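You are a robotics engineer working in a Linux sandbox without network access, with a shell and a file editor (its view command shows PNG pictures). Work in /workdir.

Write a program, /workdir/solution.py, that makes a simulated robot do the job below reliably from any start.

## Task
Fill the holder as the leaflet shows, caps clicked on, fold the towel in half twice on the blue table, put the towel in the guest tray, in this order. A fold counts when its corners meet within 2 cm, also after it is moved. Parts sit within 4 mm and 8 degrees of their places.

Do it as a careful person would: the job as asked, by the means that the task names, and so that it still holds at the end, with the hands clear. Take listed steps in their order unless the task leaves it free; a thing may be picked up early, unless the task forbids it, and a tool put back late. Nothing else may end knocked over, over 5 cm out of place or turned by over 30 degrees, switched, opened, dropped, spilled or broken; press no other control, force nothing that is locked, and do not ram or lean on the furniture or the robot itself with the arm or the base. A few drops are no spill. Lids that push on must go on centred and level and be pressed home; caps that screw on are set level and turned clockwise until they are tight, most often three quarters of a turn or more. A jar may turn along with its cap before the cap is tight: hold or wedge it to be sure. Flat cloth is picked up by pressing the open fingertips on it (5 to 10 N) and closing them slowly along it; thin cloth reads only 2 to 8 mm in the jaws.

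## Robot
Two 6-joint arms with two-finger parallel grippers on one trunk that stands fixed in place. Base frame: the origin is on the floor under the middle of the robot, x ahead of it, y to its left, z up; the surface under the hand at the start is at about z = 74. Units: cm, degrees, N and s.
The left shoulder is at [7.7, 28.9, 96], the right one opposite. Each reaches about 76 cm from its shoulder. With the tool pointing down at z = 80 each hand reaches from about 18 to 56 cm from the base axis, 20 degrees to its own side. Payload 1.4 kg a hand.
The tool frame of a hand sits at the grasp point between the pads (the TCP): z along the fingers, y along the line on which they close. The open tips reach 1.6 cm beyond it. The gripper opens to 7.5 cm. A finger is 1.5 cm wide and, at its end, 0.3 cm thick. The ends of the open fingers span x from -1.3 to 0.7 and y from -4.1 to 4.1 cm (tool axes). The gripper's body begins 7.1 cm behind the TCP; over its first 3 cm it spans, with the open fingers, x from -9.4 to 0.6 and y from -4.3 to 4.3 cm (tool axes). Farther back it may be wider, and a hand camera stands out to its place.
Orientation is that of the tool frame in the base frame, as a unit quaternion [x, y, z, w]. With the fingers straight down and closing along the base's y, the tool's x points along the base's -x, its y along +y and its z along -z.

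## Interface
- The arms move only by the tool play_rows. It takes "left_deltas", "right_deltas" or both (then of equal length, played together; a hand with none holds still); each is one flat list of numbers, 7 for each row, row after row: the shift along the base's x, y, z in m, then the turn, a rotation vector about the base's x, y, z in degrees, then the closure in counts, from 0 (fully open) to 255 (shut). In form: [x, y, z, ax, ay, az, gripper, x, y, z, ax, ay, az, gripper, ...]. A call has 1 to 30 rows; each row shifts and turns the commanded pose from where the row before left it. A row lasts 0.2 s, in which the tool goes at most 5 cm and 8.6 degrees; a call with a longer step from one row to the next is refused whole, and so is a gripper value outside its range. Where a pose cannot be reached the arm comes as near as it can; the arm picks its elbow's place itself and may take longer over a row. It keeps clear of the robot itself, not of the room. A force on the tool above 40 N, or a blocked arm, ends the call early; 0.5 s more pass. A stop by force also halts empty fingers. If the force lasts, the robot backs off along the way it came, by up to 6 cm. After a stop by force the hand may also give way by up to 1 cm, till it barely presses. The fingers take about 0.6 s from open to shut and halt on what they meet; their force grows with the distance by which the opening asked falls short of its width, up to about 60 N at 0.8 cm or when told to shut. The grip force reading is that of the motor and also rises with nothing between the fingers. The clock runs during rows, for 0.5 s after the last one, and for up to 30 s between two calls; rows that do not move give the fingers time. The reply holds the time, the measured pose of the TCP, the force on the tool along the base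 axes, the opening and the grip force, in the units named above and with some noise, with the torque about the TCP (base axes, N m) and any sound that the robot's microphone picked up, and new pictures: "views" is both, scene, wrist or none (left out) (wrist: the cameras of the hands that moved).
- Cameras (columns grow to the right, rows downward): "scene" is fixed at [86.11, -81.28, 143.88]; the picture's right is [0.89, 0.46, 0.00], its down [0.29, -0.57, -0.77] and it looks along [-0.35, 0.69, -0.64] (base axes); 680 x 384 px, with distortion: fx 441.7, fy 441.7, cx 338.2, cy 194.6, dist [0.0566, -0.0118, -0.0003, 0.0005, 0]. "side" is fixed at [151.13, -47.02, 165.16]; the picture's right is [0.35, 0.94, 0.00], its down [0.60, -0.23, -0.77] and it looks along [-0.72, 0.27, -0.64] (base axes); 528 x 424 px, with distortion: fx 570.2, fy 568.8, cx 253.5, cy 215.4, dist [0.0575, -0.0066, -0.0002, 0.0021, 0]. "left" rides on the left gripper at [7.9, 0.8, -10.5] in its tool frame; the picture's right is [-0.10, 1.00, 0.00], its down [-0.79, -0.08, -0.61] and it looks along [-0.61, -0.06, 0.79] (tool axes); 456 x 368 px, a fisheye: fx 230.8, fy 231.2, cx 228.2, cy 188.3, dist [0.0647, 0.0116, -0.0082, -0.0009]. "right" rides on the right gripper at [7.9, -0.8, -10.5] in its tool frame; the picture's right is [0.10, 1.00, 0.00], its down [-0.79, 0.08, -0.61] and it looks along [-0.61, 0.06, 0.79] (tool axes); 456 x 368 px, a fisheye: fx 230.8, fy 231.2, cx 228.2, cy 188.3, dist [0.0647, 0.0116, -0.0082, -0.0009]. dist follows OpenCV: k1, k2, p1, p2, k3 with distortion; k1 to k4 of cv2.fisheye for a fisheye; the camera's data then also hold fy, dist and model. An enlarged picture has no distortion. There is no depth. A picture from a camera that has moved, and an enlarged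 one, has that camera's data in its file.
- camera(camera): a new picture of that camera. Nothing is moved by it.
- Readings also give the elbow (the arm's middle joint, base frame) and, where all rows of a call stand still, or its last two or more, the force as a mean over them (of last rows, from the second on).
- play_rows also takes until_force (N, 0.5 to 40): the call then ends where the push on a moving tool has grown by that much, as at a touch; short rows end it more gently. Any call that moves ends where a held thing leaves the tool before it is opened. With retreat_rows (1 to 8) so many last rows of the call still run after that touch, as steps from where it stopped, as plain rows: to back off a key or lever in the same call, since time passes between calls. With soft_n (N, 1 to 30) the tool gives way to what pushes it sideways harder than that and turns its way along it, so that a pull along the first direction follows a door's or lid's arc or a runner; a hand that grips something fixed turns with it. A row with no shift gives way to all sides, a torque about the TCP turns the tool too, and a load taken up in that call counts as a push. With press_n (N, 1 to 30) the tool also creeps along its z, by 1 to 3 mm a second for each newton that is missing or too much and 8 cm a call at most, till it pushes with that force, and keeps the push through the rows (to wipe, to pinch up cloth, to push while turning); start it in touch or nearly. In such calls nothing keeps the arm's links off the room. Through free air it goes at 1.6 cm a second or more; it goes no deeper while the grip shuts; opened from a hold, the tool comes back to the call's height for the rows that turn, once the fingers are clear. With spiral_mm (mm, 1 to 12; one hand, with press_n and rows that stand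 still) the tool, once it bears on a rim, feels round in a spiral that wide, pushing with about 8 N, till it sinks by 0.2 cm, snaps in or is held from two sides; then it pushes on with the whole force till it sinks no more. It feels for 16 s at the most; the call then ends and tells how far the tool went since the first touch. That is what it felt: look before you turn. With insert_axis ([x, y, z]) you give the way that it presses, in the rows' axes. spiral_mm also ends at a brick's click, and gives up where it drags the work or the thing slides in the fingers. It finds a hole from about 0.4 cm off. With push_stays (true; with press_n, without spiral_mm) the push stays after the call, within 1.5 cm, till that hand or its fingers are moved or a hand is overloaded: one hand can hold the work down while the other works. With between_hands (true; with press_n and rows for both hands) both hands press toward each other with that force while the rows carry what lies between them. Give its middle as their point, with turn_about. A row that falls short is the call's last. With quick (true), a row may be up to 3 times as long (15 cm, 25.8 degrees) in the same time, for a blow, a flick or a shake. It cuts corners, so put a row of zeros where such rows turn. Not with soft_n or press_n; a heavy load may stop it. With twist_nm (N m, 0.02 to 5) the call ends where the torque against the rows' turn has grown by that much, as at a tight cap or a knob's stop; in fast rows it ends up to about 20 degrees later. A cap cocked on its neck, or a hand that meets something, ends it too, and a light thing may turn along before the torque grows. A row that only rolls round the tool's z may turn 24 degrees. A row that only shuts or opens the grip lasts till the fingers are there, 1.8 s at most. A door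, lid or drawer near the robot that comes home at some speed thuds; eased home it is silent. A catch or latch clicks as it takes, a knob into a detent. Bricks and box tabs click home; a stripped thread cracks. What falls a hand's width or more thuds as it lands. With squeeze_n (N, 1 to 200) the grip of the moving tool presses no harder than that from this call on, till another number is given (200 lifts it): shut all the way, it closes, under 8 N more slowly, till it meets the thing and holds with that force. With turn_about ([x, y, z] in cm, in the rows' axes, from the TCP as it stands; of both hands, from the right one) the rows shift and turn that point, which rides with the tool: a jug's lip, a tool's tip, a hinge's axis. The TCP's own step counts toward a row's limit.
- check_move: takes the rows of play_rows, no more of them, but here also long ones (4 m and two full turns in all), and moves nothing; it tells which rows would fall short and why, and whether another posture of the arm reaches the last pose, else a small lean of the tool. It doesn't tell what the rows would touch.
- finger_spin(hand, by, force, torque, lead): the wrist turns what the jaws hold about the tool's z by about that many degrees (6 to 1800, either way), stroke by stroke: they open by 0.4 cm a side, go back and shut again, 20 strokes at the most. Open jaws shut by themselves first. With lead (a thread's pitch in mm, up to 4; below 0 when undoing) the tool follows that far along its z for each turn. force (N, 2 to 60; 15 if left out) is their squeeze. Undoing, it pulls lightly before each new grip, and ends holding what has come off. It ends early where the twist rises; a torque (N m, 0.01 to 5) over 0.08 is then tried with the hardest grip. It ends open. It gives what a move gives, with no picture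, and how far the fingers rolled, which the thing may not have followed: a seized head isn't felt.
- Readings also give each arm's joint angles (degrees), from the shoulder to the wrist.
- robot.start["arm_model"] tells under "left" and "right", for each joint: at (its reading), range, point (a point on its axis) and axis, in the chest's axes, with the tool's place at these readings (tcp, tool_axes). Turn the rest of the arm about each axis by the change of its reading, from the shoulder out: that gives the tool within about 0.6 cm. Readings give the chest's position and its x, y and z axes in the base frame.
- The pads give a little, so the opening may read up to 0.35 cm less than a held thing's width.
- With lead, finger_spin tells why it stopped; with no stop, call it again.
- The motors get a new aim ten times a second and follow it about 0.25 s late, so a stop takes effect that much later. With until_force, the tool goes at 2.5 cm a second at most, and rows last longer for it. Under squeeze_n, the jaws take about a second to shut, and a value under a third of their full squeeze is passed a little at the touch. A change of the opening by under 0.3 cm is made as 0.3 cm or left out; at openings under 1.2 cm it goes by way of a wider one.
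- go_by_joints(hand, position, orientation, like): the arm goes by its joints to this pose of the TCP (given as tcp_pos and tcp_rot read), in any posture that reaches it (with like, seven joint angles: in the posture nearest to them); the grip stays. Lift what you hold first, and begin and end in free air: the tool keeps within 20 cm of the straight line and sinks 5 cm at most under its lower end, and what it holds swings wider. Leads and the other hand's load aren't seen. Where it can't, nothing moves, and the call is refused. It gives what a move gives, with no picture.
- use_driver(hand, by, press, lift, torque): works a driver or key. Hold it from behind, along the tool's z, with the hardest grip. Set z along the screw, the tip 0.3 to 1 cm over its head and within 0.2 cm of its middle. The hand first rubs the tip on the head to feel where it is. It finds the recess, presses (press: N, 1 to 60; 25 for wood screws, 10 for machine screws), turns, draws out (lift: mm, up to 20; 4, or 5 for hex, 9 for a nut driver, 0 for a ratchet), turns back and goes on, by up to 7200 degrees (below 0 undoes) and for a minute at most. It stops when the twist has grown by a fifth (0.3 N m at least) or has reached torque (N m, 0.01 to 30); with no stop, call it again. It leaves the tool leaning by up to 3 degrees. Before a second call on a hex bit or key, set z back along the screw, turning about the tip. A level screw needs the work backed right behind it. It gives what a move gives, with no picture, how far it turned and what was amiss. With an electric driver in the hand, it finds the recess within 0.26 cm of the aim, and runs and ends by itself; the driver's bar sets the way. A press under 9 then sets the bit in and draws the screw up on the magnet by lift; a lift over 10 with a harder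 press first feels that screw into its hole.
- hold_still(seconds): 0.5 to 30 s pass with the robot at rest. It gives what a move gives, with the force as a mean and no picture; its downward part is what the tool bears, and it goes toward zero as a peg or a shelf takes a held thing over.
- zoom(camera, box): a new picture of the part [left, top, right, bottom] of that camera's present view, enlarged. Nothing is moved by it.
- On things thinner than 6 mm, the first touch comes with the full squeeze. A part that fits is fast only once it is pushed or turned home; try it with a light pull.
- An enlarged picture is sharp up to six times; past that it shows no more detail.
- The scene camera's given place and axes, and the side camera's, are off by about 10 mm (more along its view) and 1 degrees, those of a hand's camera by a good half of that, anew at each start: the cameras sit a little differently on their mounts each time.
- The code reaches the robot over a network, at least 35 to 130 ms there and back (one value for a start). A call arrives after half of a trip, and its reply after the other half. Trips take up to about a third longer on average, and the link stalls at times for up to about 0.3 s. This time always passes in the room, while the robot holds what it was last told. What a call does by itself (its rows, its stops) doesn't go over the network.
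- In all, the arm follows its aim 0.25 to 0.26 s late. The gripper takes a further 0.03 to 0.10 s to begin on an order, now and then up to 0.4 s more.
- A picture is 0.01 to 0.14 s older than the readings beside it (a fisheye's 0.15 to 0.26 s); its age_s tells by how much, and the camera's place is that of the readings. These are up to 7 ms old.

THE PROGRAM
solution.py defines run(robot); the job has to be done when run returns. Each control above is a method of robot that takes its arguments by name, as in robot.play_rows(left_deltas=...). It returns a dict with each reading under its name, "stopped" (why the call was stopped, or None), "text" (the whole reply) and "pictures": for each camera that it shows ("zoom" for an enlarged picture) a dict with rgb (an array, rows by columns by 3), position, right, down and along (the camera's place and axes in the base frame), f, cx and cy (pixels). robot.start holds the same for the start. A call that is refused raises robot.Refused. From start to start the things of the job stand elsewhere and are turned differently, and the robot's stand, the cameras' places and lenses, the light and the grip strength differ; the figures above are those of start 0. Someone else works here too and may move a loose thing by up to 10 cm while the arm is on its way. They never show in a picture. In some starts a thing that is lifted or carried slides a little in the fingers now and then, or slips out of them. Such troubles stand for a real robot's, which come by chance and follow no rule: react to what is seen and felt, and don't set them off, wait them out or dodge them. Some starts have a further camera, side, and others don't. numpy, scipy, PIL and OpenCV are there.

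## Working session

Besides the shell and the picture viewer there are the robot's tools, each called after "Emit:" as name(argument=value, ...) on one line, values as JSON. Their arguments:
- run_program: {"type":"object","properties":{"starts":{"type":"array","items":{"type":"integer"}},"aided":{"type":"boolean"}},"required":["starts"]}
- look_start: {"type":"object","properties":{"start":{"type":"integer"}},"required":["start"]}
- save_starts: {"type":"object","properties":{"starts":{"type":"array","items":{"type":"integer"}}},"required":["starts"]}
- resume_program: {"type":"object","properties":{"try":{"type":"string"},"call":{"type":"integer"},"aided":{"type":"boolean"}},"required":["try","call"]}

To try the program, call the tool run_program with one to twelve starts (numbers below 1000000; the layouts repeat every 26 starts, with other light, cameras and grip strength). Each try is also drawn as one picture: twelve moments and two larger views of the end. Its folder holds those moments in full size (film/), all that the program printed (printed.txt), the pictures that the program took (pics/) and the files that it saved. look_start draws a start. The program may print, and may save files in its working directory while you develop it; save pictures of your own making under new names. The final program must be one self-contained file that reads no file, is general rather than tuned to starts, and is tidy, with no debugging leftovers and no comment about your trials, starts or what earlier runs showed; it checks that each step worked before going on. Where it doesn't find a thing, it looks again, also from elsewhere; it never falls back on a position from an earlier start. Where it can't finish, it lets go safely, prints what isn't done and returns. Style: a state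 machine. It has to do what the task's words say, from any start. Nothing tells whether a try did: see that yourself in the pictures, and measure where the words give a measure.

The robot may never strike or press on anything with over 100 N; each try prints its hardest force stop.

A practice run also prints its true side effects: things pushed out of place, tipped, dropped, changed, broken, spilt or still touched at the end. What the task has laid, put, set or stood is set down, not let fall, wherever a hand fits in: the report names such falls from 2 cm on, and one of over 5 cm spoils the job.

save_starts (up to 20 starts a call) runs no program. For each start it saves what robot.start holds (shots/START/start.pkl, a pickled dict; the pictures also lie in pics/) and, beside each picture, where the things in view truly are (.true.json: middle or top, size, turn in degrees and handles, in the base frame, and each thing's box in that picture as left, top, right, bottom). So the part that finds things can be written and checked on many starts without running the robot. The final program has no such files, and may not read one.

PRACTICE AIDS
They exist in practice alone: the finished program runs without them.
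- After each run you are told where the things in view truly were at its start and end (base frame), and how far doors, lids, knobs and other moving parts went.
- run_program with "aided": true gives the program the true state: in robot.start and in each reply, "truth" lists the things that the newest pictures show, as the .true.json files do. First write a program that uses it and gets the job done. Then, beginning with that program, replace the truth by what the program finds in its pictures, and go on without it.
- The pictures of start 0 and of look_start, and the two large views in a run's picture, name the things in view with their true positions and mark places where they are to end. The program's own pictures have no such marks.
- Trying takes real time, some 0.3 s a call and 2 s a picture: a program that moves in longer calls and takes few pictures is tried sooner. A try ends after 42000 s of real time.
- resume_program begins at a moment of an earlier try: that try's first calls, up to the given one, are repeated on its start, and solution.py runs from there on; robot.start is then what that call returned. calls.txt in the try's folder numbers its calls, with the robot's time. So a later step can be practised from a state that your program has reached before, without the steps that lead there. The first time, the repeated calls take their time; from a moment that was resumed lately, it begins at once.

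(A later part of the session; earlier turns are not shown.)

```bash
cd /workdir && cat src/c_calibration.py src/d_scene.py
```

```text
# ---------------------------------------------------------------------------------------------
# Calibration: the errors of arms and cameras and the places of things, fitted to all pictures
# ---------------------------------------------------------------------------------------------

FINGERTIPS = np.array([[0.35, -4.04, 1.65], [0.35, 4.04, 1.65]])


class Calibration:
    """A bundle adjustment over the unknowns of each arm, each fixed camera and each landmark."""

    JOINTS, SAG, BASE, MOUNT, DRIFT = slice(0, 6), slice(6, 8), slice(8, 14), slice(14, 20), slice(20, 26)
    ARM_SIGMA = ([1.5, 1.5, 1.5, 3.5, 3.5, 3.5] + [0.04, 0.3] + [1.2, 1.2, 1.2, 0.6, 0.6, 0.01]
                 + [0.5, 0.5, 1.2] + [0.6] * 3 + [0.05] * 3 + [0.15] * 3)
    ARM_MEAN = [0] * 6 + [0.06, 0.35] + [0, 0, 0, 0, -0.5, 0] + [0] * 12
    SAG_OF_JOINT = np.array([[0, 1, 1, 0, 0, 0], [0, 0, 0, 1, 1, 0]], float)

    def __init__(self):
        self.values, self.means, self.sigmas = np.zeros(0), np.zeros(0), np.zeros(0)
        self.covariance = np.zeros((0, 0))
        self.linkages = {hand: Linkage(hand) for hand in HANDS}
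        self.blocks = {hand: self.add_unknowns(self.ARM_MEAN, self.ARM_SIGMA) for hand in HANDS}
        self.shots = {}
        self.bearings = []
        self.tips = {hand: ([], []) for hand in HANDS}
        self.mounts = {}

    def add_unknowns(self, means, sigmas):
        old = len(self.values)
        self.values, self.means = np.r_[self.values, means], np.r_[self.means, means]
        self.sigmas = np.r_[self.sigmas, sigmas]
        covariance = np.diag(self.sigmas ** 2)
        covariance[:old, :old] = self.covariance
        self.covariance = covariance
        return np.arange(old, len(self.values))

    def add_landmark(self, x, y, yaw=0.0, sigma=30.0, yaw_sigma=30.0):
        return self.add_unknowns([x, y, yaw], [sigma, sigma, yaw_sigma])

    def landmark(self, mark, z=TABLE_Z):
        return flat_pose(*self.values[mark], z)

    def add_shot(self, camera, view, angles=None):
        """Notes a picture; sightings that follow belong to it."""
        if camera not in self.blocks:
            self.blocks[camera] = self.add_unknowns([0] * 6, [1.0, 1.0, 1.5, 1.0, 1.0, 1.0])
        if camera in HANDS:
            linkage = self.linkages[camera]
            shot = (inverse(linkage.tool(angles)) @ view.given, angles, linkage.torques(angles))
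            self.values[self.blocks[camera][self.DRIFT]] = 0
        else:
            shot = (view.given,)
        self.shots.setdefault(camera, []).append(shot)
        view.camera, view.shot = camera, len(self.shots[camera]) - 1
        self.aim(view)

    def aim(self, view):
        view.pose = self.cameras(view.camera)[0][view.shot]

    def add_fingertips(self, view, tool):
        """The open fingertips show where the camera truly sits on the hand."""
        self.mounts[view.camera] = inverse(tool) @ view.given
        camera = view.given @ twist(self.values[self.blocks[view.camera][self.MOUNT]])
        guesses = view.project(carry(view.pose @ inverse(camera) @ tool, FINGERTIPS))
        for seen, guess in zip(self.tips[view.camera], guesses):
            pixel = fingertip(view, guess)
            if pixel is not None:
                seen.append(view.bearing(pixel))

    def add_bearing(self, view, mark, offset, point, spread):
        """Notes that a point of a landmark was seen toward this point, as sharply as the spread says."""
        pixel = view.project(point)
        bearing = view.bearing(pixel)
        per_pixel = np.linalg.pinv((view.bearing(pixel + np.eye(2) * 0.5) - bearing).T * 2)
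        noise = np.linalg.inv(spread + 1e-3 * np.eye(2)) * 1.5 + np.eye(2) * (0.25 ** 2 + (0.03 * view.scale(point)) ** 2)
        weight = np.linalg.inv(np.linalg.cholesky(noise)) @ per_pixel @ (np.eye(3) - np.outer(bearing, bearing))
        self.bearings.append((view.camera, view.shot, mark, np.asarray(offset, float), weight))

    def base_error(self, hand):
        base = shift(self.linkages[hand].base)
        return base @ twist(self.values[self.blocks[hand][self.BASE]]) @ inverse(base)

    def joint_errors(self, hand, torques):
        values = self.values[self.blocks[hand]]
        return values[self.JOINTS] + values[self.SAG] @ self.SAG_OF_JOINT * torques

    def true_links(self, hand, angles):
        linkage = self.linkages[hand]
        return self.base_error(hand) @ linkage.links(angles + self.joint_errors(hand, linkage.torques(angles)))

    def angles_for(self, hand, pose):
        """The joint readings at which the tool truly has this pose, and the slack that they leave."""
        linkage = self.linkages[hand]
        true, bend = linkage.solve(inverse(self.base_error(hand)) @ pose)
        angles = true - self.joint_errors(hand, linkage.torques(true))
        return angles, np.minimum(np.minimum(linkage.slack(angles), linkage.slack(true) + 2), bend)

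    def cameras(self, camera):
        """Poses of all shots of a camera, and their motion (shift, spin) for each of its unknowns."""
        values = self.values[self.blocks[camera]]
        columns = [np.array(column) for column in zip(*self.shots[camera])]

        def hinges(axes, points):
            return np.radians(np.concatenate([np.cross(points, axes), axes + 0 * points], -1))

        def free(poses):
            axes = np.swapaxes(poses[..., :3, :3], -1, -2)
            return np.concatenate([np.concatenate([axes, 0 * axes], -1), hinges(axes, place(poses)[..., None, :])], -2)

        if camera not in HANDS:
            poses = columns[0] @ twist(values)
            return poses, free(poses)
        mounts, angles, torques = columns
        linkage = self.linkages[camera]
        links = self.base_error(camera) @ linkage.links(angles + self.joint_errors(camera, torques))
        poses = links[:, 6] @ mounts @ twist(values[self.MOUNT])
        poses[-1] = poses[-1] @ twist(values[self.DRIFT])
        joints = hinges(linkage.joint_axes(links), place(links)[:, :6])
        base = np.broadcast_to(free(shift(linkage.base + values[self.BASE][:3])), joints.shape)
        newest = (np.arange(len(poses)) == len(poses) - 1)[:, None, None]
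        sag = self.SAG_OF_JOINT @ (joints * torques[..., None])
        return poses, np.concatenate([joints, sag, base, free(poses), free(poses) * newest], 1)

    def sight_lines(self, camera, shots, marks, offsets):
        """Points as seen from the camera (base axes), their slopes for all unknowns, and its poses."""
        poses, motions = (array[shots] for array in self.cameras(camera))
        x, y, yaw = self.values[marks].T
        arms = (turn(2, yaw)[:, :3, :3] @ offsets[..., None])[..., 0]
        points = arms + np.c_[x, y, 0 * x]
        slopes, rows = np.zeros((len(points), 3, len(self.values))), np.arange(len(points))
        moved = motions[..., :3] + np.cross(motions[..., 3:], points[:, None])
        slopes[:, :, self.blocks[camera]] = -np.swapaxes(moved, 1, 2)
        slopes[rows, 0, marks[:, 0]] = slopes[rows, 1, marks[:, 1]] = 1
        slopes[rows, :, marks[:, 2]] = np.radians(np.cross(UP, arms))
        return points - place(poses), slopes, poses

    def doubt(self, view, mark, offset):
        """Covariance of a landmark's point across the line of sight of this picture."""
        lines, slopes, _ = self.sight_lines(view.camera, [view.shot], mark[None], np.array([offset], float))
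        across = np.eye(3) - np.outer(unit(lines[0]), unit(lines[0]))
        return across @ slopes[0] @ self.covariance @ slopes[0].T @ across

    def tip_misses(self, hand, mount):
        local = carry(inverse(self.mounts[hand] @ twist(mount)), FINGERTIPS)
        return np.concatenate([(unit(tip) - unit(np.median(seen, 0))) / 0.002 if len(seen) > 1 else np.zeros(3)
                               for tip, seen in zip(local, self.tips[hand])])

    def solve(self, rounds=2):
        for remaining in range(rounds, 0, -1):
            normal, pull = np.diag(self.sigmas ** -2), (self.means - self.values) / self.sigmas ** 2
            for camera in self.shots:
                seen = [bearing[1:] for bearing in self.bearings if bearing[0] == camera]
                if not seen:
                    continue
                shots, marks, offsets, weights = (np.array(column) for column in zip(*seen))
                lines, slopes, poses = self.sight_lines(camera, shots, marks, offsets)
                weights = weights @ np.swapaxes(poses[:, :3, :3], 1, 2) / norm(lines)[:, None, None]
                misses = (weights @ lines[..., None])[..., 0]
                trust = (1 + (norm(misses) / (2.5 * 3 ** max(remaining - 2, 0))) ** 2) ** -0.5
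                slopes = (weights @ slopes * trust[:, None, None]).reshape(-1, len(self.values))
                normal += slopes.T @ slopes
                pull -= slopes.T @ (misses * trust[:, None]).ravel()
            for hand in self.mounts:
                block = self.blocks[hand][self.MOUNT]
                misses = self.tip_misses(hand, self.values[block])
                slopes = np.array([self.tip_misses(hand, self.values[block] + nudge) - misses
                                   for nudge in np.eye(6) * 1e-3]).T / 1e-3
                normal[np.ix_(block, block)] += slopes.T @ slopes
                pull[block] -= slopes.T @ misses
            self.covariance = np.linalg.inv(normal)
            self.values = self.values + self.covariance @ pull


# ---------------------------------------------------------------------------------------------
# The scene: what stands where
# ---------------------------------------------------------------------------------------------

HOLDER_HALF = np.array([14.3, 3.0])
HOLDER_TOP = TABLE_Z + 2.4
SEAT_Z = TABLE_Z + 0.5
HOLES = np.outer(np.arange(-2, 3) * 5.6, [1, 0, 0])
PALE = {WHITE: 1.0, OTHER: 1.0}
PLATE = np.r_[grid([-13.8, -8.4, -2.8, 2.8, 8.4, 13.8], [-2.4, -1.2, 0, 1.2, 2.4])]
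HOLDER_PLAN = [((HOLES[k] + CIRCLE[::3] * 1.9)[:, :2], {**dict.fromkeys(RING_COLOURS[k], 0.05), k: 0.12})
               for k in BOTTLES]
HOLDER_PLAN += [(PLATE, {WHITE: 0.25, OTHER: 0.25, TABLE: -0.15}),
                (np.r_[grid(np.arange(-12, 13, 3), [-5.5, 5.5]), grid([-16.5, 16.5], [-2, 0, 2])],
                 {TABLE: 0.15, YELLOW: 0.1, WHITE: -0.1})]

TRAY_HALF = np.array([10.0, 13.5])
TRAY_TOP = TABLE_Z + 2.8
TRAY_RIM = np.r_[grid([-1, 1], np.linspace(-0.8, 0.8, 7)), grid(np.linspace(-0.8, 0.8, 7), [-1, 1])]
WOOD = {BROWN: 0.5, ORANGE: 0.4, OTHER: 0.15, TABLE: -0.2}
TRAY_PLAN = [(np.r_[TRAY_RIM * (TRAY_HALF - 0.6), TRAY_RIM * (TRAY_HALF - 5)], WOOD),
             (TRAY_RIM * (TRAY_HALF + 0.6), {colour: -worth for colour, worth in WOOD.items()})]
# The leaflet leans back from its foot, which lies along its own x.
LEAFLET_PLAN = [(grid(np.linspace(-19, 19, 14), [1, 2]), {WHITE: 0.3, OTHER: 0.2, TABLE: -0.3}),
                (grid([-19.8, 19.8], [0.6, 1.2]), {WHITE: 0.2, OTHER: 0.15, TABLE: -0.2}),
                (grid(np.linspace(-19, 19, 14), [-0.8]), {TABLE: 0.3}),
                (grid([-22.2, 22.2], [0.6, 1.2]), {TABLE: 0.2})]
# The table lies on the +y side of its near edge.
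EDGE_PLAN = [(grid(np.linspace(-30, 30, 21), [0.7, 2]), {TABLE: 0.5}),
             (grid(np.linspace(-30, 30, 21), [-0.7, -2]), {TABLE: -0.5, WHITE: 0.5, OTHER: 0.5})]


def box_gap(pose, low, high, points):
    """Signed distance of points from a box given in the axes of a pose."""
    local = carry(inverse(pose), points)
    beyond = np.maximum(np.subtract(low, local), np.subtract(local, high))
    return norm(np.maximum(beyond, 0)) + np.minimum(beyond.max(-1), 0)


def post_gap(centre, radius, top, points):
    aside, above = norm(points[..., :2] - centre[:2]) - radius, points[..., 2] - top
    return np.hypot(np.maximum(aside, 0), np.maximum(above, 0)) + np.minimum(np.maximum(aside, above), 0)


def leaflet_gap(pose, points, half_width=21.0):
    before_face = carry(inverse(pose), points) @ [0, -0.9, 0.43]
    return np.maximum(box_gap(pose, (-half_width, 0, -5), (half_width, 19.5, 26.5), points), before_face)


class Thing:
    """A bottle or a cap that stands on the table or, once seated, in the holder."""

    def __init__(self, kind, mark, support):
        self.kind, self.mark, self.support = kind, mark, support
        self.seated = self.capped = False

    @property
    def z(self):
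        return SEAT_Z if self.seated else TABLE_Z

    @property
    def offset(self):
        return UP * self.z + (6.2 * UP if self.seated else middle_of(self.kind))

    @property
    def shape(self):
        if not self.seated:
            return shape_of(self.kind)
        body = (SHAKER if self.kind == PURPLE else BODY, (self.kind,), 4.7)
        top = (tuple((r, z + 6.2) for r, z in LID) if self.capped else NECK, (WHITE,), -1)
        return [body] if self.kind == PURPLE else [body, top]


class Scene:
    """Keeps track of the holder, the bottles and the caps in every picture that is taken."""

    def __init__(self):
        self.calibration = Calibration()
        self.things = []
        self.holder_mark = None
        self.holder_support = 0.0
        self.blues = {}
        self.table = self.leaflet = self.tray = None
        self.heap = np.zeros((0, 3))

    @property
    def holder(self):
        return self.calibration.landmark(self.holder_mark)

    def hole(self, kind):
        return at_height(carry(self.holder, HOLES[kind]), SEAT_Z)

    def foot(self, thing):
        return at_height(self.calibration.values[thing.mark], thing.z)

    def loose(self, kind):
        """The things of a kind that stand on the table and have been seen well, best first."""
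        things = [thing for thing in self.things if thing.kind == kind and not thing.seated and thing.support > 1.2]
        return sorted(things, key=lambda thing: -thing.support)[:4 if kind == CAP else 1]

    def seated(self, kind):
        return next((thing for thing in self.things if thing.kind == kind and thing.seated), None)

    def add(self, kind, foot, support, sigma=30.0):
        self.things.append(Thing(kind, self.calibration.add_landmark(*foot[:2], 0, sigma), support))
        return self.things[-1]

    def renew(self, thing, foot, sigma):
        thing.mark = self.calibration.add_landmark(*foot[:2], 0, sigma)

    def renew_holder(self, plan=None, sigma=0.25):
        """From now on the holder, with all that is in it, may stand a little (or quite) elsewhere."""
        old = self.holder
        plan = self.calibration.values[self.holder_mark] if plan is None else plan
        self.holder_mark = self.calibration.add_landmark(*plan, sigma, 4 * sigma)
        for thing in self.things:
            if thing.seated:
                self.renew(thing, carry(self.holder @ inverse(old), self.foot(thing)), sigma)

    def fixture_gap(self, points):
        """Distance from the holder, the tray and the leaflet; an unseen leaflet is taken to be wide and near."""
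        if self.holder_mark is None:
            return np.full(np.shape(points)[:-1], 99.0)
        gap = box_gap(self.holder, np.r_[-HOLDER_HALF, -5], np.r_[HOLDER_HALF, 2.4], points)
        if self.tray is not None:
            gap = np.minimum(gap, box_gap(self.tray, np.r_[-TRAY_HALF, -5], np.r_[TRAY_HALF, 2.8], points))
        if self.leaflet is not None:
            gap = np.minimum(gap, leaflet_gap(self.leaflet, points))
        return gap

    def gap(self, points, skip=()):
        """Distance of points from everything on the table but the towel."""
        gap = self.fixture_gap(points)
        if self.leaflet is None and self.holder_mark is not None:
            gap = np.minimum(gap, leaflet_gap(self.holder @ shift([0, 4, 0]), points, 36.0))
        for thing in self.things:
            if thing not in skip and thing.support > 0.45:
                radius, height = (1.25, 1.7) if thing.kind == CAP else (1.6, 8.0 if thing.capped else 7.2)
                gap = np.minimum(gap, post_gap(self.foot(thing), radius, thing.z + height, points))
        return gap

    def heap_gap(self, points):
        """Distance of points from the crumpled towel."""
        if not len(self.heap):
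            return np.full(np.shape(points)[:-1], 99.0)
        return cKDTree(self.heap).query(points, distance_upper_bound=8)[0].clip(0, 8) - 0.8

    def inset(self, points):
        """How far points lie in from the table's near edge."""
        return carry(inverse(self.table), points)[..., 1]

    def find_fixtures(self, views):
        """Finds the table's near edge, the leaflet, the tray and the crumpled towel in these pictures."""
        for view in views:
            self.calibration.aim(view)
        holder, yaw = self.holder, self.calibration.values[self.holder_mark][2]
        plan, score = match_plan(views, TABLE_Z, EDGE_PLAN, carry(holder, [0, -32, 0]), 10, yaw + np.arange(-30, 31, 1.5))
        if score > 0.6:
            self.table = flat_pose(*plan)
        plan, score = match_plan(views, TABLE_Z, LEAFLET_PLAN, carry(holder, [0, 12, 0]), 20, yaw + np.arange(-20, 21, 2))
        if score > 0.55:
            self.leaflet = flat_pose(*plan)
        self.find_tray(views, carry(holder, [25, -10, 0]), 30)
        cells = carry(holder, grid(np.arange(-40, 40, 1.5), np.arange(-36, 12, 1.5), np.arange(0.5, 9, 1.5)))
        labels = np.array([view.label_at(cells) for view in views])
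        seen, yellow = (labels < DARK).sum(0), (labels == YELLOW).sum(0)
        self.heap = cells[(yellow >= np.maximum(2, 0.6 * seen)) & ((labels == TABLE).sum(0) <= 0.08 * seen)]

    def find_tray(self, views, around, reach):
        plan, _ = match_plan(views, TRAY_TOP, TRAY_PLAN, around, reach, np.arange(-90, 90, 5), 0.8)
        plan, score = match_plan(views, TRAY_TOP, TRAY_PLAN, plan, 2, plan[2] + np.arange(-5, 6), 0.3)
        if score > 0.3:
            self.tray = flat_pose(*plan)
        return score > 0.3

    def view(self, camera, picture, angles=None):
        view = View(picture, self.blues.get(camera))
        self.blues.setdefault(camera, view.blue)
        self.calibration.add_shot(camera, view, angles)
        return view

    def observe(self, view, covers=()):
        """Takes in a picture. The covers are outlines of what the hands hold."""
        sightings = []
        for kind in BOTTLES + (CAP,):
            for foot, quality, spread in detect(view, kind):
                pixel = view.project(foot + middle_of(kind))
                if not any(inside(hull, pixel[None], 2)[0] for hull in covers):
                    sightings.append((kind, pixel, quality, spread))
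        self.lock_on(view, sightings)
        seen = self.track(view, covers)
        if self.holder_mark is None or self.holder_gone(view):
            self.search_holder(view)
        self.forget_missing(view, seen)
        self.add_new(view, sightings)
        return seen

    def sigma(self, view, mark, offset):
        return np.sqrt(np.trace(self.calibration.doubt(view, mark, offset)))

    def candidates(self, view, kind, pixel):
        """The known things that a sighting could be."""
        ray, matches = view.ray(pixel), []
        for thing in self.things:
            if thing.kind == kind:
                line = at_height(self.foot(thing), thing.z + middle_of(kind)[2]) - view.eye
                miss = line - ray * norm(line)
                doubt = self.calibration.doubt(view, thing.mark, thing.offset) + 0.3 ** 2 * np.eye(3)
                if miss @ np.linalg.solve(doubt, miss) < 14:
                    matches.append(thing)
        return matches

    def lock_on(self, view, sightings):
        """While the camera's pose is in doubt, bottles, holder and caps settle it roughly in turn."""
        calibration, count = self.calibration, len(self.calibration.bearings)
        for kinds in (BOTTLES, (), (CAP,)):
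            before = len(calibration.bearings)
            for kind, pixel, quality, _ in sightings:
                matches = self.candidates(view, kind, pixel) if kind in kinds else []
                if len(matches) == 1 and self.sigma(view, matches[0].mark, matches[0].offset) > 0.25:
                    point = view.on_plane(pixel, matches[0].offset[2])
                    calibration.add_bearing(view, matches[0].mark, matches[0].offset, point, 3 * quality * np.eye(2))
            if not kinds and self.holder_mark is not None:
                self.lock_on_holder(view)
            if len(calibration.bearings) > before:
                calibration.solve(4)
                calibration.aim(view)
        del calibration.bearings[count:]

    def lock_on_holder(self, view):
        sigma = self.sigma(view, self.holder_mark, UP * HOLDER_TOP)
        if sigma > 0.25:
            x, y, yaw = self.calibration.values[self.holder_mark]
            plan, score = match_plan([view], HOLDER_TOP, HOLDER_PLAN, (x, y), min(2 + 4 * sigma, 12),
                                     yaw + np.arange(-8, 9, 2), 0.35)
            if score > 0.55:
                for hole in HOLES[::4]:
                    self.calibration.add_bearing(view, self.holder_mark, hole + UP * HOLDER_TOP,
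                                                 carry(flat_pose(*plan, HOLDER_TOP), hole), np.eye(2))

    def fit_things(self, view, covers):
        hulls = {thing: hulls_of(view, thing.shape, shift(self.foot(thing)))
                 for thing in self.things if thing.support > 1.2}
        fits = []
        for thing in self.things:
            foot = self.foot(thing)
            if view.label_at(at_height(foot, thing.offset[2])) == UNSEEN or norm(foot - view.eye) < 5:
                continue
            nearer = [hull for other in hulls if norm(self.foot(other) - view.eye) < norm(foot - view.eye)
                      for hull in hulls[other]]
            pose, quality, spread = spot(view, thing.shape, shift(foot), 0.6, nearer + list(covers))
            if quality > 0.6 and np.linalg.eigvalsh(spread)[0] > 2.5:
                fits.append((thing, thing.offset, place(pose) + thing.offset - UP * thing.z, spread))
        if self.holder_mark is not None:
            covers = list(covers) + [hull for parts in hulls.values() for hull in parts]
            for kind in BOTTLES:
                centre = at_height(self.hole(kind), HOLDER_TOP)
                if view.scale(centre) * unit(view.eye - centre)[2] > 2.2:
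                    pose, quality, spread = spot(view, [(RING, RING_COLOURS[kind], -1)], shift(centre), 0.6, covers)
                    if quality > 0.65 and np.linalg.eigvalsh(spread)[0] > 3:
                        fits.append((None, HOLES[kind] + UP * HOLDER_TOP, place(pose), spread))
        return fits

    def track(self, view, covers):
        """Fits each known outline where it is expected. What has shifted gets a new landmark."""
        calibration, count = self.calibration, len(self.calibration.bearings)
        fits = [(thing, offset, view.project(point), spread)
                for thing, offset, point, spread in self.fit_things(view, covers)]
        for second_go in (False, True):
            del calibration.bearings[count:]
            for thing, offset, pixel, spread in fits:
                mark = thing.mark if thing else self.holder_mark
                point = view.eye + view.ray(pixel) * norm(carry(calibration.landmark(mark, 0), offset) - view.eye)
                calibration.add_bearing(view, mark, offset, point, spread)
            calibration.solve()
            calibration.aim(view)
            if second_go or not self.renew_shifted(view, fits):
                break
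        seen = [fit[0] for fit in fits if fit[0]]
        for thing in seen:
            thing.support += 0.8
        self.holder_support += len(fits) - len(seen)
        return seen

    def renew_shifted(self, view, fits):
        rings_off, renewed = [], False
        for thing, offset, pixel, spread in fits:
            point = carry(self.calibration.landmark(thing.mark if thing else self.holder_mark, 0), offset)
            off = norm(view.project(point) - pixel) > 1.5 + 0.22 * view.scale(point)
            if thing is None:
                rings_off.append(off)
            elif off and np.linalg.eigvalsh(spread)[0] > 8:
                self.renew(thing, point, 1.0)
                renewed = True
        if sum(rings_off) > max(1, len(rings_off) / 2):
            self.renew_holder(sigma=1.0)
            renewed = True
        return renewed

    def forget_missing(self, view, seen):
        for thing in list(self.things):
            if thing not in seen and not thing.seated:
                core = self.foot(thing) + (solid(shape_of(thing.kind)[0][0]) - middle_of(thing.kind)) * 0.6
                labels = view.label_at(core + middle_of(thing.kind))
                bare = np.mean(labels == TABLE) > 0.6 and self.sigma(view, thing.mark, thing.offset) < 1.0
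                if bare or (thing.support < 1.2 and self.fixture_gap(self.foot(thing) + UP) < 0):
                    self.things.remove(thing)

    def add_new(self, view, sightings):
        for kind, pixel, quality, spread in sightings:
            point = view.on_plane(pixel, TABLE_Z + middle_of(kind)[2])
            hulls = [hull for thing in self.things if kind in (CAP, thing.kind)
                     for hull in hulls_of(view, thing.shape, shift(self.foot(thing)))]
            if self.holder_mark is not None:
                corners = grid(*np.outer(HOLDER_HALF, [-1, 1]), [0, 2.4])
                hulls.append(view.hull(carry(self.holder, corners)))
            if self.candidates(view, kind, pixel) or any(inside(hull, pixel[None])[0] for hull in hulls):
                continue
            if self.leaflet is not None and leaflet_gap(self.leaflet, np.linspace(point, view.eye, 40)).min() < 0:
                continue
            thing = self.add(kind, point, quality)
            self.calibration.add_bearing(view, thing.mark, thing.offset, point, spread * quality)
        self.calibration.solve(1)

    def holder_gone(self, view):
        labels = view.label(view.project(carry(self.holder, np.c_[PLATE * (1, 0.6), np.full(len(PLATE), 2.4)])))
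        return np.sum(labels == TABLE) > 6 and self.sigma(view, self.holder_mark, UP * HOLDER_TOP) < 0.7

    def search_holder(self, view):
        if self.holder_mark is None or self.holder_support < 4:
            plan, _ = match_plan([view], HOLDER_TOP, HOLDER_PLAN, (52, 5), 36, np.arange(-180, 180, 4), 0.5)
        else:
            x, y, yaw = self.calibration.values[self.holder_mark]
            plan, _ = match_plan([view], HOLDER_TOP, HOLDER_PLAN, (x, y), 14, yaw + np.arange(-48, 49, 4), 0.5)
        plan, score = match_plan([view], HOLDER_TOP, HOLDER_PLAN, plan, 1.5, plan[2] + np.arange(-3, 3.5, 1), 0.2)
        if score < 0.6:
            return
        if self.holder_mark is None:
            self.holder_mark = self.calibration.add_landmark(*plan)
        else:
            self.renew_holder(plan, 1.0)
        for hole in HOLES[::4]:
            self.calibration.add_bearing(view, self.holder_mark, hole + UP * HOLDER_TOP,
                                         carry(flat_pose(*plan, HOLDER_TOP), hole), 0.5 * np.eye(2))
        self.calibration.solve()
```

```bash
cd /workdir && cat src/e_arm.py src/h_job.py dev.py build.py
```

```text
# ---------------------------------------------------------------------------------------------
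# Arms: shapes, routes and moves in true (calibrated) poses
# ---------------------------------------------------------------------------------------------

FULL_OPENING = 7.5
CEILING = TABLE_Z + 8.6


def hand_balls(opening, side):
    """Balls (x, y, z, radius in tool axes) that fill the fingers, the gripper's body and the camera."""
    balls = [(8.6, 0.75 * side, -12, 1.6)] + [(x, 0, -12.2, 0.8) for x in (0, 2, 4, 6)]
    balls += [(-4.4, 0, z, 3.0) for z in (-11, -14, -17)]
    balls += [(x, y, -7.9, 1.4) for x in (-8.4, -5.8, -3.2, -0.7) for y in (-2.8, 0, 2.8)]
    for z, back in ((1.3, -0.5), (0.4, -1.4), (-0.7, -2.3), (-2, -3.2), (-3.6, -4.6), (-5.4, -8.6)):
        radius = max(0.3, 0.17 + 0.13 * (1.6 - z))
        for x in np.linspace(0.65 - radius, back + radius, int((0.65 - back) / 1.6) + 2):
            balls += [(x, sign * (opening / 2 + radius), z, radius) for sign in (-1, 1)]
    return np.array(balls, float)


def body_gap(points):
    """Distance of points from the robot's beam, its mast and the feet of its arms."""
    gap = box_gap(np.eye(4), (-9, -43.3, 78), (16.3, 43.3, 86.2), points)
    for centre, radius, top in (((0, 0), 4.5, 200), ((6, 30), 4.5, 100), ((6, -30), 4.5, 100)):
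        gap = np.minimum(gap, post_gap(np.array(centre), radius, top, points))
    return gap


def eased(count):
    """Shares of a way for so many rows, gentle at both ends."""
    share = np.arange(count + 1) / count
    return share + 0.6 * share * (1 - share) * (2 * share - 1)


class Link:
    """The connection to the robot, with its newest readings."""

    def __init__(self, robot):
        self.robot = robot
        self.readings = dict(robot.start)

    def call(self, control, **arguments):
        try:
            reply = getattr(self.robot, control)(**arguments)
        except self.robot.Refused as refusal:
            raise Trouble(f'{control} was refused: {refusal}') from refusal
        self.readings.update(reply)
        return reply

    def play(self, rows, **options):
        """Plays rows for one arm or both; gives the reply of the last call."""
        count = max(len(part) for part in rows.values())
        for start in range(0, count, 30):
            deltas = {f'{arm.hand}_deltas': [float(value) for value in np.ravel(part[start:start + 30])]
                      for arm, part in rows.items()}
            reply = self.call('play_rows', **deltas, **options)
            for arm, part in rows.items():
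                arm.closure = part[min(start + 30, count) - 1][6]
            if reply['stopped']:
                break
        return reply


class Arm:
    def __init__(self, hand, link, scene):
        self.hand, self.link, self.scene = hand, link, scene
        self.calibration = scene.calibration
        self.linkage = self.calibration.linkages[hand]
        self.closure = 0.0
        self.drift = np.eye(4)
        self.load = self.grasp = self.other = None

    def reading(self, name):
        return self.link.readings[f'{self.hand}_{name}']

    @property
    def angles(self):
        return self.linkage.angles(self.reading('joint angles'))

    @property
    def gap(self):
        return self.reading('finger_gap')

    @property
    def read_pose(self):
        pose = shift(self.reading('tcp_pos'))
        pose[:3, :3] = Rotation.from_quat(self.reading('tcp_rot')).as_matrix()
        return pose

    @property
    def pose(self):
        """Where the tool truly is."""
        error = self.calibration.true_links(self.hand, self.angles)[6] @ inverse(self.linkage.tool(self.angles))
        return self.drift @ error @ self.read_pose

    def heading_to(self, point):
        return azimuth(point - self.linkage.base)

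    def reach(self, poses):
        """Joint readings for true poses, and the slack that they leave."""
        return self.calibration.angles_for(self.hand, inverse(self.drift) @ poses)

    def balls(self, angles, opening, loaded=True):
        """Centres and radii of balls that fill the forearm, the hand and its load."""
        links = self.drift @ self.calibration.true_links(self.hand, angles)
        parts = [(2, np.array([[x, 0, 5, 3.8] for x in (0, 8, 16, 24)], float)),
                 (3, np.array([[0, 0, 0, 4], [5, 0, -7.4, 3.2]])), (6, hand_balls(opening, self.linkage.side))]
        if loaded and self.load is not None:
            heights = (0.85,) if self.load.kind == CAP else (1.2, 3.5, 5.8)
            parts.append((6, np.c_[carry(self.grasp, np.outer(heights, UP)), np.full(len(heights), 1.7)]))
        centres = np.concatenate([carry(links[..., link, :, :], balls[:, :3]) for link, balls in parts], -2)
        return centres, np.concatenate([balls[:, 3] for _, balls in parts])

    def room(self, angles):
        """Clearance in transit: above all loose things, and away from the leaflet and the robot."""
        centres, radii = self.balls(angles, self.gap)
        theirs, their_radii = self.other.balls(self.other.angles, self.other.gap)
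        theirs, their_radii = theirs[their_radii > 1.3], their_radii[their_radii > 1.3]
        gap = np.minimum(centres[..., 2] - CEILING, body_gap(centres))
        gap = np.minimum(gap, self.scene.gap(centres, self.scene.things) - 1)
        gap = np.minimum(gap, (norm(centres[..., None, :] - theirs) - their_radii).min(-1) - 2)
        return (gap - radii).min(-1)

    def route(self, goal):
        """Joint waypoints from here to the goal angles that keep clear of everything."""
        start, shares = self.angles, np.linspace(0, 1, 13)[:, None]
        needed = min(0.8, *(self.room(np.array([start, goal])) - 0.4))
        if self.room(start + (goal - start) * shares).min() >= needed:
            return [start, goal]
        middle = self.calibration.true_links(self.hand, (start + goal) / 2)[6]
        heading, vias = self.heading_to(place(middle)), []
        for out, up, tilt in grid([0, -8, 8, -16, 16], [0, 4, 8, 14, 20], [0, 15, 35]):
            via, slack = self.reach(stepped(middle, np.r_[level(heading) * out + UP * up, level(heading - 90) * tilt]))
            if slack > 1:
                vias.append(via)
        for via in sorted(vias, key=lambda via: norm(via - start) + norm(via - goal)):
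            if self.room(np.r_[start + (via - start) * shares, via + (goal - via) * shares]).min() >= needed:
                return [start, via, goal]
        raise Trouble(f'the {self.hand} arm has no free route')

    def rows(self, read_poses, opening=None):
        """Rows that lead through these poses (as read); the fingers go to the opening on the way."""
        steps = difference(read_poses[:-1], read_poses[1:]) * [0.01, 0.01, 0.01, 1, 1, 1]
        closure = self.closure if opening is None else 255 * (1 - opening / FULL_OPENING)
        return np.c_[steps, np.full(len(steps), closure)]

    @staticmethod
    def row_count(read_poses, speed):
        """How many rows a finely sampled way needs at this speed (cm a row)."""
        steps = difference(read_poses[:-1], read_poses[1:])
        longest = np.maximum(norm(steps[:, :3]) / min(speed, 4.6), norm(steps[:, 3:]) / 8).max()
        return int(np.ceil(1.32 * longest * len(steps) + 1e-6))

    def play(self, rows, **options):
        """Plays rows; a stop that was not asked for is trouble."""
        reply = self.link.play({self: rows}, **options)
        stopped = reply['stopped'] or ''
        if stopped and ('left the tool' in stopped or not {'until_force', 'spiral_mm'} & set(options)):
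            raise Trouble(f'the {self.hand} arm stopped: {stopped}')
        return reply

    def travel(self, goal, opening=None):
        """Goes through free air to a pose above the loose things."""
        self.drift = np.eye(4)
        angles, slack = self.reach(goal)
        if slack < -1:
            raise Trouble(f'the {self.hand} arm cannot reach that pose')
        waypoints = np.array(self.route(angles))
        way = np.r_[0, np.cumsum(norm(np.diff(waypoints, axis=0)) + 1e-6)]

        def poses(shares):
            return self.linkage.tool(np.stack([np.interp(shares * way[-1], way, joint) for joint in waypoints.T], -1))

        self.play(self.rows(poses(eased(self.row_count(poses(np.linspace(0, 1, 41)), 4.6))), opening))

    def read_goal(self, goal):
        angles, slack = self.reach(goal)
        if np.min(slack) < -4:
            raise Trouble(f'the {self.hand} arm cannot reach that pose')
        return self.linkage.tool(angles)

    def line_rows(self, goal, speed=2.5, opening=None):
        ends = np.array([self.read_pose, self.read_goal(goal)])
        return self.rows(between(*ends, eased(self.row_count(ends, speed))), opening)

    def line(self, goal, speed=2.5, opening=None, **options):
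        return self.play(self.line_rows(goal, speed, opening), **options)

    def settle(self, goal, tolerance=0.1, tries=4):
        """Corrects for the give of the joints till the tool stands at the goal."""
        for _ in range(tries):
            miss = difference(self.pose, goal)
            if norm(miss[:3]) < tolerance and norm(miss[3:]) < 1 + 5 * tolerance:
                return
            self.line(goal, 1.0)

    def grip(self, opening, rows=1, **options):
        closures = np.linspace(self.closure, 255 * (1 - opening / FULL_OPENING), rows + 1)[1:]
        return self.play(np.c_[np.zeros((rows, 6)), closures], **options)

    def lifted(self, pose, opening, loaded=True):
        """The pose straight above this one at which hand and load are over the loose things."""
        balls = hand_balls(opening, self.linkage.side)
        lowest = (carry(pose, balls[:, :3])[..., 2] - balls[:, 3]).min(-1)
        if loaded and self.load is not None:
            lowest = np.minimum(lowest, place(pose @ self.grasp)[..., 2] - 0.5)
        return raised(pose, np.maximum(CEILING + 1.0 - lowest, 0))

    def rise(self):
        """Straight up out of the work, as far as needed and as far as the arm can."""
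        pose = self.pose
        way = between(pose, self.lifted(pose, self.gap), np.linspace(0, 1, 11))
        way = way[:max(1, np.argmin(np.r_[self.reach(way)[1] > -2, False]))]
        if norm(place(way[-1]) - place(pose)) > 0.5:
            self.line(way[-1])

    def park(self):
        side = self.linkage.side
        home = tool_pose([20, 50 * side, 100], 55 * side, 15)
        if norm(place(self.pose) - place(home)) > 4:
            self.rise()
            self.travel(home)

    def look(self):
        """Takes a picture with the hand's camera and lets the scene take it in."""
        picture = self.link.call('camera', camera=self.hand)['pictures'][self.hand]
        return self.take_in(picture)

    def take_in(self, picture):
        calibration = self.calibration
        view = self.scene.view(self.hand, picture, self.angles)
        self.drift = np.eye(4)
        if self.gap > FULL_OPENING - 0.05:
            calibration.add_fingertips(view, self.read_pose)
        covers = [] if self.load is None else hulls_of(view, shape_of(self.load.kind), self.pose @ self.grasp)
        view.seen = self.scene.observe(view, covers)
        calibration.aim(view)
        drift = twist(calibration.values[calibration.blocks[self.hand][calibration.DRIFT]])
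        self.drift = view.pose @ drift @ inverse(view.pose)
        return view


# ---------------------------------------------------------------------------------------------
# The state machine
# ---------------------------------------------------------------------------------------------

class Job:
    def __init__(self, robot):
        self.link, self.scene = Link(robot), Scene()
        self.arms = self.left, self.right = [Arm(hand, self.link, self.scene) for hand in HANDS]
        self.left.other, self.right.other = self.right, self.left
        self.way = self.bottle = None

    def survey(self):
        scene, pictures = self.scene, self.link.readings['pictures']
        views = []
        for camera in ('side', 'scene'):
            if camera in pictures:
                views.append(scene.view(camera, pictures[camera]))
                scene.observe(views[-1])
        views += [arm.take_in(pictures[arm.hand]) for arm in self.arms]
        scene.find_fixtures(views)
        for arm in (self.right, self.left):
            arm.other.park()
            feet = np.array([scene.foot(thing) for thing in scene.things if thing.support > 0.45])
            holder = place(scene.holder)
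            targets = [feet.mean(0), holder, (feet.mean(0) + holder) / 2] * 2
            if arm is self.right:
                targets = [holder, carry(scene.holder, [20, -12, 0]), (feet.mean(0) + holder) / 2] * 2
            views += [view for view in (look_at(arm, target) for target in targets) if view]
        scene.find_fixtures(views)
        return 'choose_bottle'

    def choose_bottle(self):
        scene = self.scene
        ways = []
        for kind in BOTTLES[::-1]:
            if not scene.seated(kind):
                for thing in scene.loose(kind):
                    picks, puts = pick_options(self.arms, thing), put_options(self.arms, kind, scene.hole(kind), [thing])
                    way = cheapest_carry(thing, picks, scene.hole(kind), puts, True)
                    if picks and puts and (way is None or way.cost > 14):
                        other = relay(self.arms, thing, picks, puts)
                        way = other if way is None or (other and other.cost < way.cost + 2) else way
                    if way:
                        ways.append(way)
        if not ways:
            return 'choose_cap'
        self.way = min(ways, key=lambda way: way.cost - 3 * way.thing.kind)
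        return 'pick'

    def choose_cap(self):
        scene = self.scene
        ways = []
        picks = {cap: pick_options(self.arms, cap) for cap in scene.loose(CAP)}
        for kind in BOTTLES[3::-1]:
            bottle = scene.seated(kind)
            if bottle and not bottle.capped:
                target = scene.foot(bottle) + CAP_SEAT * UP
                puts = put_options(self.arms, CAP, target, [bottle])
                ways = [way for way in (cheapest_carry(cap, picks[cap], target, puts, True) for cap in picks) if way]
                if not ways and puts:
                    ways = [way for way in (relay(self.arms, cap, picks[cap], puts) for cap in picks if picks[cap]) if way]
                if ways:
                    self.way, self.bottle = min(ways, key=lambda way: way.cost), bottle
                    return 'pick'
        return None

    def pick(self):
        pick_up(self.way)
        return 'put'

    def put(self):
        if not self.way.final:
            set_down(self.way)
        elif self.way.thing.kind == CAP:
            press_cap(self.way, self.bottle)
        else:
            seat_bottle(self.way)
        return 'choose_bottle'


def run(robot):
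    job, state = Job(robot), 'survey'
    while state:
        state = getattr(job, state)()
# ---- development instrumentation only ----
import pickle as _pk, time as _tm, sys as _sys, os as _os, traceback as _tb
np.set_printoptions(precision=2,suppress=True,linewidth=200)
_LOG=open('log.txt','w'); _T0=_tm.time(); _TR={'all':[]}; _CALLS=[]
def L(*a):
    print(*a,file=_LOG); _LOG.flush()
_call=Link.call
def _logged(self,control,**k):
    r=_call(self,control,**k); _CALLS.append((control,k,{a:({c:{x:y for x,y in d.items() if x!='rgb'} for c,d in b.items()} if a=='pictures' else b) for a,b in r.items()}))
    if r.get('truth'): _TR['all']=r['truth']
    n=len(_CALLS); fn=[f.name for f in _tb.extract_stack()[-6:-1] if f.name not in('play','run','_logged','<module>')]
    if control=='play_rows':
        o={a:b for a,b in k.items() if 'deltas' not in a}; hs=[h for h in HANDS if h+'_deltas' in k]
        extra=[l for l in r['text'].split('\n') if any(w in l for w in('sound','heard','click','short','spiral','felt','touch'))]
        L(n,'t%.0f'%r['time_s'],'>'.join(fn),len(k[hs[0]+'_deltas'])//7,o or '',*['%s %s F%s gap %s/%s'%(h[0],np.array(r[h+'_tcp_pos']),np.array(r[h+'_wrist_force']),r[h+'_finger_gap'],r[h+'_finger_force']) for h in hs],r['stopped'] or '',*extra)
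    else: L(n,control,k,'>'.join(fn))
    return r
Link.call=_logged
def truth(name): return [t for t in _TR['all'] if t['name']==name]
_settle=Arm.settle
def _s(self,goal,tolerance=.1,tries=4):
    _settle(self,goal,tolerance,tries); L('     settled',tolerance,difference(self.pose,goal))
Arm.settle=_s
_cl=check_load
def check_load(arm,view):
    g=arm.grasp; q=_cl(arm,view); L('     load q %.2f'%q,place(arm.grasp),'change',difference(g,arm.grasp),'foot',place(arm.pose@arm.grasp),[(t['centre'],t['tilt']) for t in _TR['all'] if 'centre' in t and norm(np.array(t['centre'])-place(arm.pose))<3.5 and 'tilt' in t]); return q
check_load=check_load
def _wrap(name):
    f=getattr(Job,name)
    def g(self):
        L('==',name,'real %.0f'%(_tm.time()-_T0))
        r=f(self)
        if name.startswith('choose') and r=='pick': w=self.way; L('   way',NAMES[w.thing.kind],w.arm.hand,'tilt',w.tilt,'cost %.1f'%w.cost,'final',w.final,'at',self.scene.foot(w.thing),w.pick_heading.round(),'to',w.target,w.put_heading.round())
        if name=='survey': L('   things',[(t.kind,self.scene.foot(t)[:2].round(1).tolist(),round(t.support,1)) for t in self.scene.things])
        return r
    setattr(Job,name,g)
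for _n in [n for n in vars(Job) if not n.startswith('_') and callable(getattr(Job,n)) and getattr(Job,n).__code__.co_argcount==1]: _wrap(_n)
_run=run
def run(robot):
    try: _run(robot)
    except Exception: L(_tb.format_exc()); print(_tb.format_exc().splitlines()[-1])
    finally: _pk.dump(_CALLS,open('calls.pkl','wb'))
import glob,sys
src=''.join(open(f).read() for f in sorted(glob.glob('/workdir/src/[a-z]_*.py')))
open('/workdir/core.py','w').write(src)
if len(sys.argv)>1:
    extra=''.join('\n'+open('/workdir/'+f).read() for f in sys.argv[1:] if f!='final')
    open('/workdir/solution.py','w').write(src.rstrip()+'\n'+extra)
```

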